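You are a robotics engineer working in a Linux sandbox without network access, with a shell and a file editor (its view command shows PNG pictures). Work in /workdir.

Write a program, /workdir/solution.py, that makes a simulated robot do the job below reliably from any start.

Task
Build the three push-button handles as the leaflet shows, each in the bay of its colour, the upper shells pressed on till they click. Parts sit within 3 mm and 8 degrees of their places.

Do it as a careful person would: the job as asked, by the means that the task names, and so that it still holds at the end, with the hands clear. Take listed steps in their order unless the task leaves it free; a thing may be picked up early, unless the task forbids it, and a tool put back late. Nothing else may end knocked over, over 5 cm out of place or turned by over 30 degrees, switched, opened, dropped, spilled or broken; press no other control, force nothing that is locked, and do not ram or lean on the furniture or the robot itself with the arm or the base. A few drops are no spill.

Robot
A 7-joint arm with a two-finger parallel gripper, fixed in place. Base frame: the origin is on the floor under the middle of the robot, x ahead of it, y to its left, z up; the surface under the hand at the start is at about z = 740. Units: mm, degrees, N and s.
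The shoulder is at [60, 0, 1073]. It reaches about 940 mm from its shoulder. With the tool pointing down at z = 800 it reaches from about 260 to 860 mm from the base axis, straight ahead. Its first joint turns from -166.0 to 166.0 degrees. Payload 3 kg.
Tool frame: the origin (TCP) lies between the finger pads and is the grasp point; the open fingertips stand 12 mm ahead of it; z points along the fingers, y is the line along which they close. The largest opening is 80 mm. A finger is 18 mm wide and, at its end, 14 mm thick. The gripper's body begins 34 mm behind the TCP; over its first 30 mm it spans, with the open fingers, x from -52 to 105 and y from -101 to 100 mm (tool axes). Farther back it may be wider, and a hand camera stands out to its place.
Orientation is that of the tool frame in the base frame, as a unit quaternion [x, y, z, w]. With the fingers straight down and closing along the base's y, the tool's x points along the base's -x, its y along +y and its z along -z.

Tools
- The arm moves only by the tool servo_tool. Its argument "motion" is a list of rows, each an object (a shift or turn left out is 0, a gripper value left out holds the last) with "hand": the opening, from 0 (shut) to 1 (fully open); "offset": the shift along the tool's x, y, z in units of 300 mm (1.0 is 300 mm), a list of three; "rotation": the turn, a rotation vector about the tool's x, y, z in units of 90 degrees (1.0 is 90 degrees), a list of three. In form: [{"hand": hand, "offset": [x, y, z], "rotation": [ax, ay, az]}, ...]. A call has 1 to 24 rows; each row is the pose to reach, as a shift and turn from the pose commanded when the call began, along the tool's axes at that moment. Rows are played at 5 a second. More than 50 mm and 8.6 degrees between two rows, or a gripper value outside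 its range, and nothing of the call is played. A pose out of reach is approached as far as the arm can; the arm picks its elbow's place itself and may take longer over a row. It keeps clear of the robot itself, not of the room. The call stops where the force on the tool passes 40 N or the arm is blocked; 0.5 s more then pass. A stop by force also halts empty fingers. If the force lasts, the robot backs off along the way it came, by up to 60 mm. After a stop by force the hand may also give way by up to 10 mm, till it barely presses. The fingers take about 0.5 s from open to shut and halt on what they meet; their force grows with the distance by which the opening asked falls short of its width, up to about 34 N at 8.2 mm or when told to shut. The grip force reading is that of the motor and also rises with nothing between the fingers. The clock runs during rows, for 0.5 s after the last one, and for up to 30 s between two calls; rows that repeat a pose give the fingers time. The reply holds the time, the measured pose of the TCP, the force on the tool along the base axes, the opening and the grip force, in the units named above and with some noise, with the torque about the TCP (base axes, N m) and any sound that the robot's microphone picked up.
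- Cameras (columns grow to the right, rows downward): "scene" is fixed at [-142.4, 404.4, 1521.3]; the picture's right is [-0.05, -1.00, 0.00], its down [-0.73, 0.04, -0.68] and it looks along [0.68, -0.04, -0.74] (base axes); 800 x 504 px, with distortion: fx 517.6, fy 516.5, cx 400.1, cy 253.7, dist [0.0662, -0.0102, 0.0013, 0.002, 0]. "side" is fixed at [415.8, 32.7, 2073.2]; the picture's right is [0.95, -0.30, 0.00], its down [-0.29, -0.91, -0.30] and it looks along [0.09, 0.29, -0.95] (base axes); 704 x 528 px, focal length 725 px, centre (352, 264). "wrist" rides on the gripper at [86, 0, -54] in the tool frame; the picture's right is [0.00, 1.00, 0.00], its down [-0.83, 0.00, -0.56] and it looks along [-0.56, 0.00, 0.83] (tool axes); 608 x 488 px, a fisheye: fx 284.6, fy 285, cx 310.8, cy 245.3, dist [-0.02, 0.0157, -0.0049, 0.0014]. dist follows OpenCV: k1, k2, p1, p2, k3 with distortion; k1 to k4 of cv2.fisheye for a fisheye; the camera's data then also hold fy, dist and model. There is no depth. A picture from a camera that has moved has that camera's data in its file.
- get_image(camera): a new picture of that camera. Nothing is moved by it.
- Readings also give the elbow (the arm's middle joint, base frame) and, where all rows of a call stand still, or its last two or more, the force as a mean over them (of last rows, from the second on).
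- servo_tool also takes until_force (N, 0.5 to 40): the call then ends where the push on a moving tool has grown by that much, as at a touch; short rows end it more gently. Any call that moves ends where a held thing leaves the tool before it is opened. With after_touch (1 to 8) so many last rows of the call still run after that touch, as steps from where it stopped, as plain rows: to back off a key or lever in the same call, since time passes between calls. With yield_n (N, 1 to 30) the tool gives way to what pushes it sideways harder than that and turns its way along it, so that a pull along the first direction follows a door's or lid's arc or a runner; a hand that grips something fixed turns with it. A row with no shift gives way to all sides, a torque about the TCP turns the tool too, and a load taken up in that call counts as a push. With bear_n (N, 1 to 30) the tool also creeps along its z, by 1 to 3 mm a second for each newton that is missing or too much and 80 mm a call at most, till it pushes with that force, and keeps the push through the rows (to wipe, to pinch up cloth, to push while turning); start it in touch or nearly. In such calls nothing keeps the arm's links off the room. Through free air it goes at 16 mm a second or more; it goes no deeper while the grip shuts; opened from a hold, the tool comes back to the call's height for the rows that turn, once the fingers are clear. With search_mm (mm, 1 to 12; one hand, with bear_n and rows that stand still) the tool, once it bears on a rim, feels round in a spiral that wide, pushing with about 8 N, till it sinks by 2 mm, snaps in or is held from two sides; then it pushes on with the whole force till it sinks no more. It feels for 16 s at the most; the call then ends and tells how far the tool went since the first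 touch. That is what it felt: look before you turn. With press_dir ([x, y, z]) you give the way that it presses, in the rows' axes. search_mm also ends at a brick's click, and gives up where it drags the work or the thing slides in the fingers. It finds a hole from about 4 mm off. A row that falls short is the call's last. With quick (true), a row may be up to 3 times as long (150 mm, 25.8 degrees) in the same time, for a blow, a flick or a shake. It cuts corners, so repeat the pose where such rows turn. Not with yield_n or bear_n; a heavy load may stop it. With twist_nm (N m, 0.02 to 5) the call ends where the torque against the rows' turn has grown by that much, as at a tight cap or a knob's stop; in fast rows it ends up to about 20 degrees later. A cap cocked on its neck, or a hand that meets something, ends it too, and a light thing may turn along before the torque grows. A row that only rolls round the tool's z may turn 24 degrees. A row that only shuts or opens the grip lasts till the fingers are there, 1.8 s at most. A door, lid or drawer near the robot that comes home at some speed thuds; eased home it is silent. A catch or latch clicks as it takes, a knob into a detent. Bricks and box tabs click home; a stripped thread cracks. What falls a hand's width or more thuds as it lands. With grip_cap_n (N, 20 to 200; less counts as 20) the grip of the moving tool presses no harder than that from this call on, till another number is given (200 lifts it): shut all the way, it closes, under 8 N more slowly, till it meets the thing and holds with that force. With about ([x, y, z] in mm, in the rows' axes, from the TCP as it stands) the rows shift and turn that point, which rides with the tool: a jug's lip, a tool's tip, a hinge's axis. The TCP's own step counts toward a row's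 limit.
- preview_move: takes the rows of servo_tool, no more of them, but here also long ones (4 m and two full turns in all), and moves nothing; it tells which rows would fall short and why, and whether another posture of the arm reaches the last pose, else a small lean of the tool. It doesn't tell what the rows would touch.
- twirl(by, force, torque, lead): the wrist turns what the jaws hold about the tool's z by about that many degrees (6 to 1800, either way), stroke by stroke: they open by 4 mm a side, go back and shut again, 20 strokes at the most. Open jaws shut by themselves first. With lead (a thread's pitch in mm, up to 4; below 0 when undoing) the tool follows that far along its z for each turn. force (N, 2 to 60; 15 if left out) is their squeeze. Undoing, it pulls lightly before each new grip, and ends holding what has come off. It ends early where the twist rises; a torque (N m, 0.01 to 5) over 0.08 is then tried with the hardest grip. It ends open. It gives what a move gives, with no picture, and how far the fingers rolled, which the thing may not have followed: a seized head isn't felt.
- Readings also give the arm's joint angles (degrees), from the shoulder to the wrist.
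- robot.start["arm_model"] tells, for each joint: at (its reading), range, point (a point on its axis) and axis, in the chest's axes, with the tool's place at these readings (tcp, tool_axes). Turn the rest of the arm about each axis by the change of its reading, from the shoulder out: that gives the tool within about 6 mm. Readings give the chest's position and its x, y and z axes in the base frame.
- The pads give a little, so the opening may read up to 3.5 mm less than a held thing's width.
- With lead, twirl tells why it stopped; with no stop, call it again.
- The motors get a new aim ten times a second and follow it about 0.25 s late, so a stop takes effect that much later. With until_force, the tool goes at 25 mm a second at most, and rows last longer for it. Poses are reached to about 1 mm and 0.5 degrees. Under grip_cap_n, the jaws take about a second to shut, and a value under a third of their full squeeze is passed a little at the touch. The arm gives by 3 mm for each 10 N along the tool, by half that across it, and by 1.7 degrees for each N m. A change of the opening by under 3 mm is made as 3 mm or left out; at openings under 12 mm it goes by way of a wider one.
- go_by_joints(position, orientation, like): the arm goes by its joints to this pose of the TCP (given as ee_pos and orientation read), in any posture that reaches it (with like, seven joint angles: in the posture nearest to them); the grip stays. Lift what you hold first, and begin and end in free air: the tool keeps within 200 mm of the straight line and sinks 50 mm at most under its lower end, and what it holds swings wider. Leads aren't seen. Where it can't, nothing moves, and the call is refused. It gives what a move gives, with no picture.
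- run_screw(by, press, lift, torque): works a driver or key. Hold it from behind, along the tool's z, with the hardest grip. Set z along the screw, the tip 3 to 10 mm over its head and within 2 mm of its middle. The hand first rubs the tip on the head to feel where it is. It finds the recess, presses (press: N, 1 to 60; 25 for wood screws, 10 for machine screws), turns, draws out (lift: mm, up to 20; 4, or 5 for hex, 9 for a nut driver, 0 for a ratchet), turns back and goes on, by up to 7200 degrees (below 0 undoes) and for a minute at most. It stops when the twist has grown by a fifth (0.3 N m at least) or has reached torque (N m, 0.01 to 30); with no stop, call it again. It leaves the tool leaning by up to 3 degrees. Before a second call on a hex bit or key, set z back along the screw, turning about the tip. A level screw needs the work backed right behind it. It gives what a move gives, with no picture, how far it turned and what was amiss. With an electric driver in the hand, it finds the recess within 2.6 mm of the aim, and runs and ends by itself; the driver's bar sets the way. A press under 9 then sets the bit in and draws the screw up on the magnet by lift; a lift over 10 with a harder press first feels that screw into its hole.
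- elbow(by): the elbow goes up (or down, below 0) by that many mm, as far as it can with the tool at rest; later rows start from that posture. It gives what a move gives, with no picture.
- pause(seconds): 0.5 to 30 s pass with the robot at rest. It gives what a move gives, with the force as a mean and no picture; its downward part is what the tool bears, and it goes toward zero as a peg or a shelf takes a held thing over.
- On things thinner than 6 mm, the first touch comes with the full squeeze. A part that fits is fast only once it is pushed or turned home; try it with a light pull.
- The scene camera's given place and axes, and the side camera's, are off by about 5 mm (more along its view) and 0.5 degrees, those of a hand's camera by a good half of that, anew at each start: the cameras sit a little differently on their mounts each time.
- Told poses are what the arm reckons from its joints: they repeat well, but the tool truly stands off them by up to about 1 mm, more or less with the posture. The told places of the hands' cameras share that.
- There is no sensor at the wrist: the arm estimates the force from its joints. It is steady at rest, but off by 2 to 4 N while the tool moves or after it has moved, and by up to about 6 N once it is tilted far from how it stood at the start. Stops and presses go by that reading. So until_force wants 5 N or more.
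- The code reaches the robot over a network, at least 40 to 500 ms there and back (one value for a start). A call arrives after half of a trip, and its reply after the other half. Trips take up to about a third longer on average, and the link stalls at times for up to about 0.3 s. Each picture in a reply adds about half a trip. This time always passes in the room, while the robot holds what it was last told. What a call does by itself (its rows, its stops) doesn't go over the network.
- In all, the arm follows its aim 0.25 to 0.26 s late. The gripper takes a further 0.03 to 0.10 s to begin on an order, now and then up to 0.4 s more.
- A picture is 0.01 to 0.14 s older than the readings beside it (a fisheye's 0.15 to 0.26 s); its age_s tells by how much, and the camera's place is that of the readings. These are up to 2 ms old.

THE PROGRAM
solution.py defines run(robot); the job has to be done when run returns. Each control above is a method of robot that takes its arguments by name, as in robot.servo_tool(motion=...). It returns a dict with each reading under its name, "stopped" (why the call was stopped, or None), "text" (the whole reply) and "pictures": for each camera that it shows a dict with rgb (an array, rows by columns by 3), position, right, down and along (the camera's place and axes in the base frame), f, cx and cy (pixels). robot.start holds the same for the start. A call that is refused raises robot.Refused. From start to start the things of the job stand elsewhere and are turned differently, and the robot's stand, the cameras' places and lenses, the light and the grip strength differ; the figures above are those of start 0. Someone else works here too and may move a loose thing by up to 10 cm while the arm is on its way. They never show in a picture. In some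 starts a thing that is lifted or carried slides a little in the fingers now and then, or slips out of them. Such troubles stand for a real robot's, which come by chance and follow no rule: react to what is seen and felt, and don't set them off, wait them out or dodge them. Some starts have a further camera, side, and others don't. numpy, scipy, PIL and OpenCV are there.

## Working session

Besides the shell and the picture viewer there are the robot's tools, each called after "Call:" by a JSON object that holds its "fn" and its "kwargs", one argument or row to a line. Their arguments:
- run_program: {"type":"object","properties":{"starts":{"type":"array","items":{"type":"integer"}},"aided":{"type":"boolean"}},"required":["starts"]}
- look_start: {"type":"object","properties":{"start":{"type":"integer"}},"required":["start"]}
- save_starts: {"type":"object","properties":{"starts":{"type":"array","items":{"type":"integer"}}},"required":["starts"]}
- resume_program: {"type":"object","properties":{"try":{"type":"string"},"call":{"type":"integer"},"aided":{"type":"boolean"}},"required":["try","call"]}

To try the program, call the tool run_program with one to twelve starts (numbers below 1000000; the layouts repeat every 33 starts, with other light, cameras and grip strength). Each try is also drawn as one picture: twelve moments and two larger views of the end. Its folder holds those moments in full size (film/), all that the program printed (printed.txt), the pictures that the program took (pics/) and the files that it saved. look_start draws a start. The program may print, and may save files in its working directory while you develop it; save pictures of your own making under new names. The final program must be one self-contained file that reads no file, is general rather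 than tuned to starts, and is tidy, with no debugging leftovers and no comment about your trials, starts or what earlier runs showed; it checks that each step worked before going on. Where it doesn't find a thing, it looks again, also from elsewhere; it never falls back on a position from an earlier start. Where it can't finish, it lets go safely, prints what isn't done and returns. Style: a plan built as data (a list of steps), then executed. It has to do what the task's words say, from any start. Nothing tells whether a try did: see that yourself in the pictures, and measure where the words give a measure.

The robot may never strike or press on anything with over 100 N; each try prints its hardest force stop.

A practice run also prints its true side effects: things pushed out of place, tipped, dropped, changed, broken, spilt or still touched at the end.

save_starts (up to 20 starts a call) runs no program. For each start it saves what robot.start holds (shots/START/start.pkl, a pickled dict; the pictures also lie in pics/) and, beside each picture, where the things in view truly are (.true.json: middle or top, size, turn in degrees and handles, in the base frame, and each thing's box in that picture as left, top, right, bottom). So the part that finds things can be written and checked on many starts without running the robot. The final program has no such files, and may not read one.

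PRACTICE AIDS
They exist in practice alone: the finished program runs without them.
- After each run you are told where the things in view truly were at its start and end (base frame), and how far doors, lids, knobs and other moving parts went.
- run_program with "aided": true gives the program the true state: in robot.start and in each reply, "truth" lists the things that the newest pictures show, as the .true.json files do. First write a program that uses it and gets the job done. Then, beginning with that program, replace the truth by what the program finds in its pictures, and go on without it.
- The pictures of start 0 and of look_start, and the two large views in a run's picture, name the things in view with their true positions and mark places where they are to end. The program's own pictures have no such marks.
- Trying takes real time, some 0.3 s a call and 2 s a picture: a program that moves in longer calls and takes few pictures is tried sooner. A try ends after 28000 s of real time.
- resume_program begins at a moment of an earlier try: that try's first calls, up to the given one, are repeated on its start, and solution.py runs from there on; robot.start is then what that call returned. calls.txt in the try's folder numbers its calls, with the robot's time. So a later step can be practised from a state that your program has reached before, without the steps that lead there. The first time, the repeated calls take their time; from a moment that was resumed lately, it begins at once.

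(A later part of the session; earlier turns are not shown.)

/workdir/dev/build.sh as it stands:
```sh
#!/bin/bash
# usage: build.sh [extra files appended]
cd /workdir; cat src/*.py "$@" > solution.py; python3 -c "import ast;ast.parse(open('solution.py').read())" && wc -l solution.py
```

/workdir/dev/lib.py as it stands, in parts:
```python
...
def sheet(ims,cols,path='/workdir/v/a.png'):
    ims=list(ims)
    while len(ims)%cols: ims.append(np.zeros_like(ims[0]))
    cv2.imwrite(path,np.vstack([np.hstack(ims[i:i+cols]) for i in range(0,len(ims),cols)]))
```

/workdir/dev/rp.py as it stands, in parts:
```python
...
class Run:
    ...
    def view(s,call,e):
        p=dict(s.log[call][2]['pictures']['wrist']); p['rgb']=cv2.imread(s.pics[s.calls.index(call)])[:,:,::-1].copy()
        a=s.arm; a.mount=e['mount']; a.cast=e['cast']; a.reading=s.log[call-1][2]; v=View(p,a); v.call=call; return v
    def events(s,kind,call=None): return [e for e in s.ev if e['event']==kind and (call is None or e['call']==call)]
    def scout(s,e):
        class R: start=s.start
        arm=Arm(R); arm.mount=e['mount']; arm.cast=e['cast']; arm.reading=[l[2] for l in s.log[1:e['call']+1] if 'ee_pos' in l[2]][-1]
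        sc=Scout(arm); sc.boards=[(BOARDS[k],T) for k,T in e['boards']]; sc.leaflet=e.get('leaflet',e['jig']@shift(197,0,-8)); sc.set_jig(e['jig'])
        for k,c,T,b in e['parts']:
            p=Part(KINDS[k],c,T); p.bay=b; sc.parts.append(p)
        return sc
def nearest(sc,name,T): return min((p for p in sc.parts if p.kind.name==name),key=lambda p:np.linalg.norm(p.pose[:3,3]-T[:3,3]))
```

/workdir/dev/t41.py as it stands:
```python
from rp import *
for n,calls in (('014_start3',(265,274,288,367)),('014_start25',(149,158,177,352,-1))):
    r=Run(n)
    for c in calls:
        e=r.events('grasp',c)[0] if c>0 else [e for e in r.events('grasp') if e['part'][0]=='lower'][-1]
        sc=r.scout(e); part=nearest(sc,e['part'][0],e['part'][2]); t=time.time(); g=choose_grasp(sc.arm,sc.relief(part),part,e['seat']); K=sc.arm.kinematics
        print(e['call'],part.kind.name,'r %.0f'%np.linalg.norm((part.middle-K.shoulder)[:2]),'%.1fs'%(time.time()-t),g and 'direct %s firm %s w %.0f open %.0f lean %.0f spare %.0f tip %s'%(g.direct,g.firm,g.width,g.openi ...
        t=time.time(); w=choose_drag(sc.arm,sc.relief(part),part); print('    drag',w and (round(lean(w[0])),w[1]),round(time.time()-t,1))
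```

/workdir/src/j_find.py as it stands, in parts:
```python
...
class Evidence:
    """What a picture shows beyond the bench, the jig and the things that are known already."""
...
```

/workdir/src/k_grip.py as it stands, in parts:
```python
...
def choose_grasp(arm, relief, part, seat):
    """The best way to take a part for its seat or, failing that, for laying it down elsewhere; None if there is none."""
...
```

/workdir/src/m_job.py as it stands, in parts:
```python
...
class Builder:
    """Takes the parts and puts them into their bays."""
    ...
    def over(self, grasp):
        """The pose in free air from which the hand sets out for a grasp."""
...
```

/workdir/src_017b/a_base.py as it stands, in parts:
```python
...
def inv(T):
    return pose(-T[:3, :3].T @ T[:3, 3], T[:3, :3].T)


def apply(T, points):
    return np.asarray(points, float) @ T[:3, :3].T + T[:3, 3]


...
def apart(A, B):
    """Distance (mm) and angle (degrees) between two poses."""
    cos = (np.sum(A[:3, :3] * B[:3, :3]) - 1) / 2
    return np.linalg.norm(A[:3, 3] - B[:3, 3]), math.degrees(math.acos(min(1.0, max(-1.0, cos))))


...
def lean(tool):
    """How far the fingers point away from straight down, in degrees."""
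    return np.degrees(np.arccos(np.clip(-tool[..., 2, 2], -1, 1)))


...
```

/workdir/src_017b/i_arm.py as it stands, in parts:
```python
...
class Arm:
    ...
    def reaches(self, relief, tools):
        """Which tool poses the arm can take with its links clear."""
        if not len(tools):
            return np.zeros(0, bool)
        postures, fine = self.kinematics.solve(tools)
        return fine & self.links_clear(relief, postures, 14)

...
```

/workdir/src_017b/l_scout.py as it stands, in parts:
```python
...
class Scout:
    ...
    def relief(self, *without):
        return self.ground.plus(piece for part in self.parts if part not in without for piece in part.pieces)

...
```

```bash
cd /workdir; export OMP_NUM_THREADS=1 OPENBLAS_NUM_THREADS=1; cat > dev/t50.py <<'EOF'
from rp import *
r=Run('017_start26')
for c in (99,116):
    e=r.events('grasp',c)[0]; sc=r.scout(e); part=nearest(sc,'socket',e['part'][2]); arm=sc.arm
    t=time.time(); g=choose_grasp(arm,sc.relief(part),part,None); b=Builder.__new__(Builder); b.arm,b.scout=arm,sc; rel=sc.relief()
    if g: o=b.over(g); print('h',apart(o,g.tool),lean(g.tool),g.firm,arm.reaches(rel,o[None]),time.time()-t)
    else: print(None)
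e=r.events('identify',228)[0]; sc=r.scout(e); v=r.view(228,e); E=Evidence(v,sc,[]); print(apply(inv(sc.leaflet),v.eye))
ims=[v.image[:,:,::-1],v.image[:,:,::-1]*E.open[...,None]]
for c in r.calls[10:12]:
    v=r.view(c,e); E=Evidence(v,sc,[]); ims.append(v.image[:,:,::-1]*E.open[...,None])
sheet(ims,2)
EOF
cd dev; python3 t50.py; python3 t41.py
```

```text
h (np.float64(25.999999999973554), 0.0) 17.46227446433063 False [ True] 0.6874520778656006
h (np.float64(25.99999999997213), 0.0) 22.1365928435822 False [ True] 0.7276561260223389
[-65.39  37.63  99.38]
265 socket r 885 4.2s direct False firm False w 18 open 42 lean 45 spare 3 tip [-7.88 -0.    3.95]
    drag None 0.3
274 socket r 884 6.0s direct False firm False w 36 open 46 lean 40 spare 3 tip [-0.    5.88  2.32]
    drag None 0.3
288 socket r 887 0.5s direct False firm True w 18 open 28 lean 34 spare 4 tip [-7.63 -0.   -1.14]
    drag None 0.4
367 socket r 887 0.5s direct False firm True w 18 open 28 lean 34 spare 4 tip [-7.63 -0.   -1.14]
    drag None 0.4
149 upper r 518 1.7s direct False firm False w 34 open 45 lean 49 spare 234 tip [-13.82   0.     7.51]
    drag (0, array([-38.3 , -32.14,   0.  ])) 0.4
158 upper r 518 1.7s None
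    drag (0, array([-38.3 , -32.14,   0.  ])) 0.4
177 upper r 518 1.6s None
    drag (0, array([-38.3 , -32.14,   0.  ])) 0.5
352 upper r 518 1.8s None
    drag (0, array([-38.3 , -32.14,   0.  ])) 0.4
1557 lower r 570 0.1s direct True firm True w 34 open 44 lean 0 spare 228 tip [ 6.   -0.   11.25]
    drag (0, array([-75.,   0.,   0.])) 0.4
```

View /workdir/v/a.png

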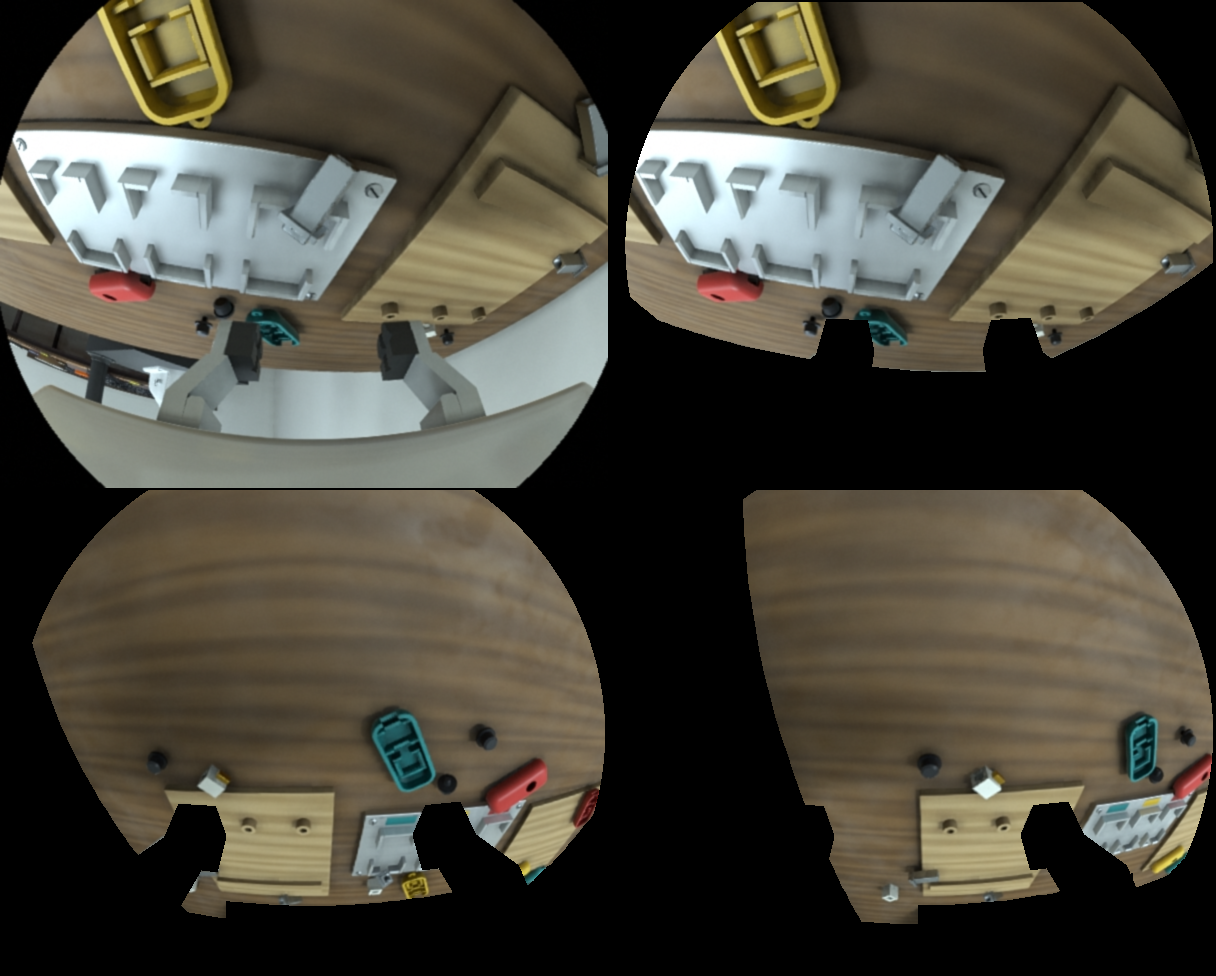

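```bash
cd /workdir; dev/build.sh dev/trace.py; df -h . | tail -1; du -sh runs
```

```text
2363 solution.py
/dev/vda        252G  4.1G   78G   6% /
2.5G	runs
```

Call:
{"fn": "run_program", "kwargs": {
  "starts": [15,17,18,19,20,21,23,24,27,28],
  "aided": true
}}

```text
start 15: the program ran to its end; ended at 942 s after 644 calls; force stops 0; side effects: none; picture: runs/018_start15/film.png
truly, at the start (base frame, mm): red lower shell middle [410.0, 562.0, 756.0], turned -91.0 degrees; metal shaft socket middle [699.0, 452.0, 748.0], turned -98.0 degrees; white catch middle [586.0, 408.0, 757.0], turned -76.0 degrees; black push button middle [555.0, 503.0, 758.0], turned 165.0 degrees; yellow lower shell middle [419.0, 412.0, 752.0], turned -142.0 degrees; metal shaft socket middle [648.0, 497.0, 748.0], turned -112.0 degrees; white catch middle [527.0, 456.0, 757.0], turned -15.0 degrees; black push button middle [673.0, 92.0, 750.0], turned -70.0 degrees; teal lower shell middle [262.0, 412.0, 756.0], turned -161.0 degrees; metal shaft socket middle [751.0, 440.0, 748.0], turned -48.0 degrees; white catch middle [668.0, 303.0, 751.0], turned -21.0 degrees; black push button middle [588.0, 164.0, 759.0], turned -68.0 degrees; red upper shell middle [455.0, 648.0, 749.0], turned -158.0 degrees; yellow upper shell middle [442.0, 282.0, 749.0], turned -8.0 degrees; teal upper shell middle [255.0, 504.0, 758.0], turned 77.0 degrees; shell board middle [327.0, 510.0, 744.0], turned -14.0 degrees
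truly, at the end (base frame, mm): red lower shell middle [500.0, 481.0, 755.0], turned -45.0 degrees; metal shaft socket middle [527.0, 421.0, 763.0], turned -45.0 degrees; white catch middle [592.0, 397.0, 760.0], turned -44.0 degrees; black push button middle [506.0, 487.0, 772.0], turned 173.0 degrees; yellow lower shell middle [544.0, 437.0, 755.0], turned -45.0 degrees; metal shaft socket middle [483.0, 464.0, 763.0], turned -45.0 degrees; white catch middle [504.0, 485.0, 760.0], turned -45.0 degrees; black push button middle [594.0, 399.0, 772.0], turned -7.0 degrees; teal lower shell middle [588.0, 394.0, 755.0], turned -45.0 degrees; metal shaft socket middle [571.0, 376.0, 763.0], turned -45.0 degrees; white catch middle [548.0, 441.0, 760.0], turned -45.0 degrees; black push button middle [550.0, 443.0, 772.0], turned -55.0 degrees; red upper shell middle [498.0, 479.0, 769.0], turned -45.0 degrees; yellow upper shell middle [541.0, 435.0, 769.0], turned -45.0 degrees; teal upper shell middle [585.0, 391.0, 769.0], turned -45.0 degrees; shell board middle [327.0, 510.0, 744.0], turned -14.0 degrees
the red handle is done
the yellow handle is done
the teal handle is done

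start 17: the program ran to its end; ended at 1000 s after 557 calls; force stops 0; side effects: none; picture: runs/018_start17/film.png
truly, at the start (base frame, mm): red lower shell middle [364.0, 404.0, 747.0], turned 71.0 degrees; metal shaft socket middle [724.0, 311.0, 757.0], turned -91.0 degrees; white catch middle [492.0, 366.0, 749.0], turned 79.0 degrees; black push button middle [530.0, 584.0, 750.0], turned 3.0 degrees; yellow lower shell middle [398.0, 508.0, 756.0], turned -109.0 degrees; metal shaft socket middle [572.0, 240.0, 748.0], turned -95.0 degrees; white catch middle [686.0, 439.0, 749.0], turned -6.0 degrees; black push button middle [852.0, 288.0, 750.0], turned -91.0 degrees; teal lower shell middle [211.0, 513.0, 747.0], turned 177.0 degrees; metal shaft socket middle [688.0, 271.0, 757.0], turned -129.0 degrees; white catch middle [711.0, 223.0, 758.0], turned 167.0 degrees; black push button middle [650.0, 375.0, 750.0], turned 157.0 degrees; red upper shell middle [429.0, 303.0, 749.0], turned 97.0 degrees; yellow upper shell middle [616.0, 549.0, 749.0], turned 4.0 degrees; teal upper shell middle [363.0, 701.0, 753.0], turned 116.0 degrees; button board middle [700.0, 290.0, 749.0], turned -45.0 degrees
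truly, at the end (base frame, mm): red lower shell middle [500.0, 482.0, 755.0], turned -45.0 degrees; metal shaft socket middle [482.0, 465.0, 763.0], turned -45.0 degrees; white catch middle [504.0, 486.0, 760.0], turned -45.0 degrees; black push button middle [550.0, 444.0, 772.0], turned 13.0 degrees; yellow lower shell middle [544.0, 437.0, 755.0], turned -45.0 degrees; metal shaft socket middle [527.0, 421.0, 763.0], turned -44.0 degrees; white catch middle [548.0, 442.0, 760.0], turned -45.0 degrees; black push button middle [594.0, 400.0, 772.0], turned -51.0 degrees; teal lower shell middle [588.0, 394.0, 755.0], turned -45.0 degrees; metal shaft socket middle [571.0, 377.0, 763.0], turned -45.0 degrees; white catch middle [591.0, 398.0, 760.0], turned -45.0 degrees; black push button middle [506.0, 488.0, 772.0], turned -7.0 degrees; red upper shell middle [497.0, 479.0, 769.0], turned -45.0 degrees; yellow upper shell middle [541.0, 435.0, 769.0], turned -45.0 degrees; teal upper shell middle [585.0, 391.0, 769.0], turned -45.0 degrees; button board middle [700.0, 290.0, 749.0], turned -45.0 degrees
the red handle is done
the yellow handle is done
the teal handle is done

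start 18: the program ran to its end; ended at 1022 s after 630 calls; force stops 0; side effects: none; picture: runs/018_start18/film.png
truly, at the start (base frame, mm): red lower shell middle [428.0, 689.0, 756.0], turned -125.0 degrees; metal shaft socket middle [391.0, 439.0, 748.0], turned 74.0 degrees; white catch middle [796.0, 388.0, 758.0], turned 52.0 degrees; black push button middle [853.0, 298.0, 759.0], turned -7.0 degrees; yellow lower shell middle [636.0, 500.0, 747.0], turned 7.0 degrees; metal shaft socket middle [600.0, 194.0, 748.0], turned -1.0 degrees; white catch middle [547.0, 83.0, 749.0], turned 47.0 degrees; black push button middle [508.0, 286.0, 750.0], turned -73.0 degrees; teal lower shell middle [268.0, 554.0, 752.0], turned -117.0 degrees; metal shaft socket middle [685.0, 422.0, 748.0], turned 165.0 degrees; white catch middle [689.0, 273.0, 758.0], turned -75.0 degrees; black push button middle [653.0, 387.0, 750.0], turned -101.0 degrees; red upper shell middle [349.0, 642.0, 758.0], turned -69.0 degrees; yellow upper shell middle [556.0, 604.0, 751.0], turned -145.0 degrees; teal upper shell middle [452.0, 357.0, 749.0], turned -119.0 degrees
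truly, at the end (base frame, mm): red lower shell middle [500.0, 481.0, 755.0], turned -45.0 degrees; metal shaft socket middle [483.0, 464.0, 763.0], turned -44.0 degrees; white catch middle [548.0, 442.0, 760.0], turned -45.0 degrees; black push button middle [593.0, 400.0, 772.0], turned 16.0 degrees; yellow lower shell middle [544.0, 438.0, 755.0], turned -45.0 degrees; metal shaft socket middle [570.0, 376.0, 763.0], turned -45.0 degrees; white catch middle [592.0, 398.0, 760.0], turned -45.0 degrees; black push button middle [506.0, 487.0, 772.0], turned -90.0 degrees; teal lower shell middle [587.0, 394.0, 755.0], turned -45.0 degrees; metal shaft socket middle [526.0, 420.0, 763.0], turned -46.0 degrees; white catch middle [504.0, 485.0, 760.0], turned -45.0 degrees; black push button middle [549.0, 444.0, 772.0], turned -101.0 degrees; red upper shell middle [498.0, 479.0, 769.0], turned -45.0 degrees; yellow upper shell middle [541.0, 435.0, 769.0], turned -45.0 degrees; teal upper shell middle [585.0, 391.0, 769.0], turned -45.0 degrees; handle leaflet middle [754.0, 619.0, 873.0], turned -46.0 degrees
the red handle is done
the yellow handle is done
the teal handle is done

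start 19: the program crashed; ended at 2387 s after 1235 calls; force stops 0; side effects: handle lower0 is still touched; picture: runs/018_start19/film.png
truly, at the start (base frame, mm): red lower shell middle [679.0, -15.0, 751.0], turned 90.0 degrees; metal shaft socket middle [630.0, -120.0, 756.0], turned 141.0 degrees; white catch middle [653.0, -191.0, 757.0], turned 152.0 degrees; black push button middle [739.0, -269.0, 759.0], turned 85.0 degrees; yellow lower shell middle [534.0, -196.0, 747.0], turned -59.0 degrees; metal shaft socket middle [559.0, -48.0, 748.0], turned -150.0 degrees; white catch middle [732.0, -172.0, 749.0], turned 105.0 degrees; black push button middle [713.0, -112.0, 750.0], turned 124.0 degrees; teal lower shell middle [625.0, 68.0, 756.0], turned 79.0 degrees; metal shaft socket middle [492.0, -276.0, 748.0], turned 93.0 degrees; white catch middle [669.0, -240.0, 749.0], turned 5.0 degrees; black push button middle [550.0, -473.0, 750.0], turned 89.0 degrees; red upper shell middle [627.0, 173.0, 758.0], turned 33.0 degrees; yellow upper shell middle [725.0, 96.0, 758.0], turned 51.0 degrees; teal upper shell middle [433.0, -33.0, 749.0], turned 43.0 degrees; silver top cap middle [585.0, 265.0, 763.0], turned -90.0 degrees
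truly, at the end (base frame, mm): red lower shell middle [557.0, -195.0, 774.0], turned -63.0 degrees; metal shaft socket middle [516.0, -110.0, 748.0], turned 150.0 degrees; white catch middle [469.0, -363.0, 749.0], turned 150.0 degrees; black push button middle [739.0, -269.0, 759.0], turned 85.0 degrees; yellow lower shell middle [531.0, -174.0, 747.0], turned -70.0 degrees; metal shaft socket middle [559.0, -48.0, 748.0], turned -150.0 degrees; white catch middle [732.0, -172.0, 749.0], turned 105.0 degrees; black push button middle [713.0, -112.0, 750.0], turned 124.0 degrees; teal lower shell middle [624.0, 87.0, 756.0], turned 82.0 degrees; metal shaft socket middle [428.0, -340.0, 748.0], turned 93.0 degrees; white catch middle [671.0, -240.0, 749.0], turned 2.0 degrees; black push button middle [550.0, -473.0, 750.0], turned 89.0 degrees; red upper shell middle [599.0, 204.0, 758.0], turned 35.0 degrees; yellow upper shell middle [724.0, 120.0, 758.0], turned 55.0 degrees; teal upper shell middle [433.0, -33.0, 749.0], turned 43.0 degrees; button board middle [650.0, -340.0, 749.0], turned -90.0 degrees
clear the jig: the part slipped out of the fingers
clear the jig: the fingers did not close on the part as planned
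clear the jig: the fingers met something beside the part
clear the jig: the fingers met something beside the part
clear the jig: the fingers met something beside the part
clear the jig: the fingers met something beside the part
gave up: clear the jig
fit the lower in the red bay: the part is not to be seen
fit the lower in the red bay: the part is not to be seen
fit the lower in the red bay: the part is not to be seen
fit the lower in the red bay: the part is not to be seen
fit the lower in the red bay: the part is not to be seen
fit the lower in the red bay: the part is not to be seen
gave up: fit the lower in the red bay
fit the lower in the yellow bay: the fingers met something beside the part
fit the lower in the yellow bay: the fingers met something beside the part
fit the lower in the yellow bay: the fingers met something beside the part
Traceback (most recent call last):
  File "solution.py", line 2350, in go
    try: return action(*a)
                ~~~~~~^^^^
  File "solution.py", line 2189, in fit
    self.take(part, grasp)
    ~~~~~~~~~^^^^^^^^^^^^^
  File "solution.py", line 2307, in new
    out=old(*a,**k); text=show(out,pre,*a,**k)
  File "solution.py", line 1943, in take
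    raise Stuck("the fingers met something beside the part")
<run_path>.Stuck: the fingers met something beside the part

During handling of the above exception, another exception occurred:

Traceback (most recent call last):
  File "solution.py", line 2359, in run
    try: _run(_Spy(robot))
         ~~~~^^^^^^^^^^^^^
  File "solution.py", line 2262, in run
    action(builder, *arguments)
    ~~~~~~^^^^^^^^^^^^^^^^^^^^^
  File "solution.py", line 2353, in go
    if len(_N)>16: raise RuntimeError('too many')
                   ^^^^^^^^^^^^^^^^^^^^^^^^^^^^^^
RuntimeError: too many

start 20: the program ran to its end; ended at 981 s after 638 calls; force stops 0; side effects: none; picture: runs/018_start20/film.png
truly, at the start (base frame, mm): red lower shell middle [371.0, 400.0, 747.0], turned 33.0 degrees; metal shaft socket middle [575.0, 285.0, 757.0], turned -47.0 degrees; white catch middle [724.0, 459.0, 748.0], turned 147.0 degrees; black push button middle [745.0, 390.0, 759.0], turned -2.0 degrees; yellow lower shell middle [275.0, 455.0, 754.0], turned -15.0 degrees; metal shaft socket middle [597.0, 560.0, 748.0], turned -81.0 degrees; white catch middle [466.0, 310.0, 749.0], turned -111.0 degrees; black push button middle [403.0, 454.0, 750.0], turned -149.0 degrees; teal lower shell middle [369.0, 656.0, 756.0], turned 152.0 degrees; metal shaft socket middle [700.0, 196.0, 748.0], turned 129.0 degrees; white catch middle [442.0, 361.0, 749.0], turned -53.0 degrees; black push button middle [767.0, 433.0, 750.0], turned 35.0 degrees; red upper shell middle [455.0, 532.0, 758.0], turned -43.0 degrees; yellow upper shell middle [472.0, 693.0, 749.0], turned -135.0 degrees; teal upper shell middle [214.0, 588.0, 758.0], turned 55.0 degrees; button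 board middle [665.0, 325.0, 749.0], turned -45.0 degrees
truly, at the end (base frame, mm): red lower shell middle [464.0, 517.0, 755.0], turned -45.0 degrees; metal shaft socket middle [447.0, 499.0, 763.0], turned -45.0 degrees; white catch middle [512.0, 477.0, 760.0], turned -45.0 degrees; black push button middle [471.0, 522.0, 772.0], turned 10.0 degrees; yellow lower shell middle [508.0, 473.0, 755.0], turned -45.0 degrees; metal shaft socket middle [492.0, 456.0, 763.0], turned -45.0 degrees; white catch middle [557.0, 433.0, 760.0], turned -45.0 degrees; black push button middle [514.0, 479.0, 772.0], turned -130.0 degrees; teal lower shell middle [552.0, 429.0, 755.0], turned -45.0 degrees; metal shaft socket middle [535.0, 412.0, 763.0], turned -46.0 degrees; white catch middle [468.0, 520.0, 760.0], turned -45.0 degrees; black push button middle [558.0, 435.0, 772.0], turned 51.0 degrees; red upper shell middle [462.0, 514.0, 769.0], turned -45.0 degrees; yellow upper shell middle [506.0, 470.0, 769.0], turned -45.0 degrees; teal upper shell middle [550.0, 427.0, 769.0], turned -45.0 degrees; button board middle [665.0, 325.0, 749.0], turned -45.0 degrees
the red handle is done
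the yellow handle is done
the teal handle is done

start 21: the program ran to its end; ended at 1418 s after 852 calls; force stops 0; side effects: none; picture: runs/018_start21/film.png
truly, at the start (base frame, mm): red lower shell middle [514.0, 63.0, 752.0], turned 129.0 degrees; metal shaft socket middle [654.0, -74.0, 756.0], turned -170.0 degrees; white catch middle [427.0, -240.0, 749.0], turned 136.0 degrees; black push button middle [745.0, -96.0, 750.0], turned 171.0 degrees; yellow lower shell middle [596.0, 195.0, 756.0], turned -90.0 degrees; metal shaft socket middle [544.0, -421.0, 748.0], turned -49.0 degrees; white catch middle [569.0, -369.0, 758.0], turned 51.0 degrees; black push button middle [610.0, -182.0, 750.0], turned -32.0 degrees; teal lower shell middle [698.0, 238.0, 752.0], turned -97.0 degrees; metal shaft socket middle [525.0, -75.0, 748.0], turned 111.0 degrees; white catch middle [768.0, -41.0, 749.0], turned -40.0 degrees; black push button middle [797.0, -171.0, 750.0], turned -101.0 degrees; red upper shell middle [777.0, 19.0, 749.0], turned 111.0 degrees; yellow upper shell middle [593.0, 29.0, 757.0], turned 31.0 degrees; teal upper shell middle [712.0, 104.0, 758.0], turned -65.0 degrees
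truly, at the end (base frame, mm): red lower shell middle [644.0, -13.0, 755.0], turned -90.0 degrees; metal shaft socket middle [620.0, -14.0, 763.0], turned -91.0 degrees; white catch middle [650.0, -75.0, 760.0], turned -91.0 degrees; black push button middle [652.0, -14.0, 772.0], turned 169.0 degrees; yellow lower shell middle [644.0, -75.0, 755.0], turned -90.0 degrees; metal shaft socket middle [620.0, -138.0, 763.0], turned -91.0 degrees; white catch middle [649.0, -138.0, 760.0], turned -90.0 degrees; black push button middle [653.0, -138.0, 772.0], turned -38.0 degrees; teal lower shell middle [644.0, -137.0, 755.0], turned -90.0 degrees; metal shaft socket middle [619.0, -75.0, 763.0], turned -90.0 degrees; white catch middle [650.0, -14.0, 760.0], turned -90.0 degrees; black push button middle [653.0, -74.0, 772.0], turned -106.0 degrees; red upper shell middle [640.0, -13.0, 769.0], turned -90.0 degrees; yellow upper shell middle [640.0, -75.0, 769.0], turned -90.0 degrees; teal upper shell middle [640.0, -137.0, 769.0], turned -90.0 degrees; shell board middle [650.0, 140.0, 744.0], turned -90.0 degrees
clear the jig: the part slipped out of the fingers
clear the jig: the part slipped out of the fingers
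clear the jig: the part slipped out of the fingers
fit the lower in the red bay: the part slipped out of the fingers
fit the socket in the teal bay: the part slipped out of the fingers
the red handle is done
the yellow handle is done
the teal handle is done

start 23: the program ran to its end; ended at 1032 s after 664 calls; force stops 0; side effects: none; picture: runs/018_start23/film.png
truly, at the start (base frame, mm): red lower shell middle [475.0, -77.0, 747.0], turned -102.0 degrees; metal shaft socket middle [765.0, -106.0, 748.0], turned 72.0 degrees; white catch middle [519.0, -142.0, 749.0], turned -51.0 degrees; black push button middle [654.0, -79.0, 757.0], turned -16.0 degrees; yellow lower shell middle [530.0, 241.0, 751.0], turned 84.0 degrees; metal shaft socket middle [572.0, -195.0, 748.0], turned 152.0 degrees; white catch middle [772.0, -206.0, 749.0], turned 7.0 degrees; black push button middle [706.0, -397.0, 750.0], turned 83.0 degrees; teal lower shell middle [814.0, 162.0, 747.0], turned 163.0 degrees; metal shaft socket middle [495.0, -345.0, 748.0], turned -116.0 degrees; white catch middle [772.0, -50.0, 749.0], turned -90.0 degrees; black push button middle [669.0, -441.0, 750.0], turned 115.0 degrees; red upper shell middle [692.0, 91.0, 758.0], turned -25.0 degrees; yellow upper shell middle [760.0, 26.0, 752.0], turned -16.0 degrees; teal upper shell middle [634.0, 215.0, 758.0], turned -173.0 degrees
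truly, at the end (base frame, mm): red lower shell middle [644.0, -13.0, 755.0], turned -90.0 degrees; metal shaft socket middle [621.0, -75.0, 763.0], turned -90.0 degrees; white catch middle [649.0, -13.0, 760.0], turned -90.0 degrees; black push button middle [653.0, -76.0, 772.0], turned 147.0 degrees; yellow lower shell middle [644.0, -75.0, 755.0], turned -90.0 degrees; metal shaft socket middle [620.0, -13.0, 763.0], turned -146.0 degrees; white catch middle [650.0, -138.0, 760.0], turned -90.0 degrees; black push button middle [652.0, -13.0, 772.0], turned 138.0 degrees; teal lower shell middle [644.0, -137.0, 755.0], turned -90.0 degrees; metal shaft socket middle [620.0, -138.0, 763.0], turned -91.0 degrees; white catch middle [650.0, -76.0, 760.0], turned -90.0 degrees; black push button middle [653.0, -137.0, 772.0], turned -151.0 degrees; red upper shell middle [640.0, -13.0, 769.0], turned -90.0 degrees; yellow upper shell middle [640.0, -75.0, 769.0], turned -90.0 degrees; teal upper shell middle [640.0, -137.0, 769.0], turned -90.0 degrees; shell board middle [653.0, 129.0, 744.0], turned -85.0 degrees
fit the lower in the yellow bay: the fingers did not close on the part as planned
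the red handle is done
the yellow handle is done
the teal handle is done

start 24: the program ran to its end; ended at 892 s after 632 calls; force stops 0; side effects: none; picture: runs/018_start24/film.png
truly, at the start (base frame, mm): red lower shell middle [599.0, 54.0, 756.0], turned 11.0 degrees; metal shaft socket middle [769.0, 7.0, 748.0], turned -103.0 degrees; white catch middle [700.0, -439.0, 749.0], turned 159.0 degrees; black push button middle [536.0, -424.0, 750.0], turned 12.0 degrees; yellow lower shell middle [442.0, 141.0, 747.0], turned 85.0 degrees; metal shaft socket middle [741.0, -56.0, 748.0], turned 128.0 degrees; white catch middle [484.0, -245.0, 749.0], turned 176.0 degrees; black push button middle [497.0, -400.0, 749.0], turned 133.0 degrees; teal lower shell middle [472.0, -141.0, 747.0], turned 63.0 degrees; metal shaft socket middle [526.0, -218.0, 748.0], turned -170.0 degrees; white catch middle [695.0, -347.0, 758.0], turned -5.0 degrees; black push button middle [640.0, -111.0, 757.0], turned -53.0 degrees; red upper shell middle [777.0, -119.0, 749.0], turned -106.0 degrees; yellow upper shell middle [460.0, -29.0, 749.0], turned -64.0 degrees; teal upper shell middle [483.0, 64.0, 749.0], turned -39.0 degrees; silver top cap middle [585.0, 315.0, 763.0], turned -90.0 degrees
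truly, at the end (base frame, mm): red lower shell middle [644.0, -13.0, 755.0], turned -90.0 degrees; metal shaft socket middle [619.0, -136.0, 763.0], turned -89.0 degrees; white catch middle [649.0, -137.0, 760.0], turned -90.0 degrees; black push button middle [652.0, -136.0, 772.0], turned 98.0 degrees; yellow lower shell middle [644.0, -75.0, 755.0], turned -90.0 degrees; metal shaft socket middle [619.0, -75.0, 763.0], turned -91.0 degrees; white catch middle [649.0, -75.0, 760.0], turned -90.0 degrees; black push button middle [652.0, -75.0, 772.0], turned 78.0 degrees; teal lower shell middle [644.0, -137.0, 755.0], turned -90.0 degrees; metal shaft socket middle [620.0, -13.0, 763.0], turned -89.0 degrees; white catch middle [649.0, -12.0, 760.0], turned -90.0 degrees; black push button middle [652.0, -12.0, 772.0], turned -145.0 degrees; red upper shell middle [640.0, -13.0, 769.0], turned -90.0 degrees; yellow upper shell middle [640.0, -75.0, 769.0], turned -90.0 degrees; teal upper shell middle [640.0, -137.0, 769.0], turned -90.0 degrees; shell board middle [650.0, 140.0, 744.0], turned -90.0 degrees
the red handle is done
the yellow handle is done
the teal handle is done

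start 27: the program ran to its end; ended at 947 s after 618 calls; force stops 0; side effects: none; picture: runs/018_start27/film.png
truly, at the start (base frame, mm): red lower shell middle [838.0, 159.0, 747.0], turned 150.0 degrees; metal shaft socket middle [711.0, 25.0, 757.0], turned -80.0 degrees; white catch middle [537.0, -250.0, 758.0], turned -161.0 degrees; black push button middle [556.0, -435.0, 750.0], turned 81.0 degrees; yellow lower shell middle [449.0, 49.0, 747.0], turned -137.0 degrees; metal shaft socket middle [795.0, -137.0, 748.0], turned 143.0 degrees; white catch middle [664.0, -335.0, 758.0], turned -177.0 degrees; black push button middle [627.0, -25.0, 758.0], turned -101.0 degrees; teal lower shell middle [530.0, -72.0, 747.0], turned -170.0 degrees; metal shaft socket middle [486.0, -167.0, 748.0], turned 50.0 degrees; white catch middle [504.0, -450.0, 749.0], turned 140.0 degrees; black push button middle [656.0, -397.0, 759.0], turned 158.0 degrees; red upper shell middle [708.0, 90.0, 758.0], turned -90.0 degrees; yellow upper shell middle [721.0, -51.0, 753.0], turned 34.0 degrees; teal upper shell middle [738.0, -175.0, 749.0], turned 14.0 degrees; shell board middle [650.0, 90.0, 744.0], turned -90.0 degrees
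truly, at the end (base frame, mm): red lower shell middle [644.0, -63.0, 755.0], turned -90.0 degrees; metal shaft socket middle [619.0, -125.0, 763.0], turned -91.0 degrees; white catch middle [650.0, -63.0, 760.0], turned -90.0 degrees; black push button middle [652.0, -187.0, 772.0], turned 79.0 degrees; yellow lower shell middle [644.0, -124.0, 755.0], turned -90.0 degrees; metal shaft socket middle [620.0, -187.0, 763.0], turned -88.0 degrees; white catch middle [650.0, -125.0, 760.0], turned -90.0 degrees; black push button middle [652.0, -125.0, 772.0], turned -98.0 degrees; teal lower shell middle [644.0, -187.0, 755.0], turned -90.0 degrees; metal shaft socket middle [619.0, -63.0, 763.0], turned -90.0 degrees; white catch middle [650.0, -187.0, 760.0], turned -90.0 degrees; black push button middle [652.0, -63.0, 772.0], turned 156.0 degrees; red upper shell middle [640.0, -63.0, 769.0], turned -90.0 degrees; yellow upper shell middle [640.0, -124.0, 769.0], turned -90.0 degrees; teal upper shell middle [640.0, -187.0, 769.0], turned -90.0 degrees; button board middle [640.0, -325.0, 749.0], turned -91.0 degrees
the red handle is done
the yellow handle is done
the teal handle is done

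start 28: the program ran to its end; ended at 989 s after 584 calls; force stops 1, the hardest at 40 N; side effects: none; picture: runs/018_start28/film.png
truly, at the start (base frame, mm): red lower shell middle [769.0, -6.0, 747.0], turned 62.0 degrees; metal shaft socket middle [718.0, -172.0, 748.0], turned 56.0 degrees; white catch middle [540.0, -56.0, 749.0], turned 98.0 degrees; black push button middle [540.0, -412.0, 750.0], turned 66.0 degrees; yellow lower shell middle [673.0, 224.0, 756.0], turned -41.0 degrees; metal shaft socket middle [509.0, -128.0, 748.0], turned 144.0 degrees; white catch middle [801.0, -161.0, 749.0], turned -96.0 degrees; black push button middle [731.0, -395.0, 750.0], turned -81.0 degrees; teal lower shell middle [503.0, 23.0, 747.0], turned -104.0 degrees; metal shaft socket middle [513.0, -198.0, 752.0], turned -149.0 degrees; white catch middle [601.0, -387.0, 751.0], turned -175.0 degrees; black push button middle [536.0, -272.0, 759.0], turned -112.0 degrees; red upper shell middle [753.0, 116.0, 758.0], turned -71.0 degrees; yellow upper shell middle [392.0, 12.0, 749.0], turned 70.0 degrees; teal upper shell middle [417.0, 162.0, 749.0], turned -83.0 degrees; button board middle [629.0, -281.0, 749.0], turned -86.0 degrees
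truly, at the end (base frame, mm): red lower shell middle [644.0, -13.0, 755.0], turned -90.0 degrees; metal shaft socket middle [619.0, -12.0, 763.0], turned 5.0 degrees; white catch middle [649.0, -12.0, 760.0], turned -90.0 degrees; black push button middle [653.0, -137.0, 772.0], turned 142.0 degrees; yellow lower shell middle [644.0, -75.0, 755.0], turned -90.0 degrees; metal shaft socket middle [619.0, -76.0, 763.0], turned -91.0 degrees; white catch middle [649.0, -76.0, 760.0], turned -90.0 degrees; black push button middle [652.0, -76.0, 772.0], turned -21.0 degrees; teal lower shell middle [644.0, -137.0, 755.0], turned -90.0 degrees; metal shaft socket middle [620.0, -138.0, 763.0], turned -91.0 degrees; white catch middle [650.0, -137.0, 760.0], turned -90.0 degrees; black push button middle [652.0, -12.0, 772.0], turned 79.0 degrees; red upper shell middle [640.0, -13.0, 769.0], turned -90.0 degrees; yellow upper shell middle [640.0, -75.0, 769.0], turned -90.0 degrees; teal upper shell middle [640.0, -137.0, 769.0], turned -90.0 degrees; button board middle [629.0, -281.0, 749.0], turned -86.0 degrees
the red handle is done
the yellow handle is done
the teal handle is done
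```

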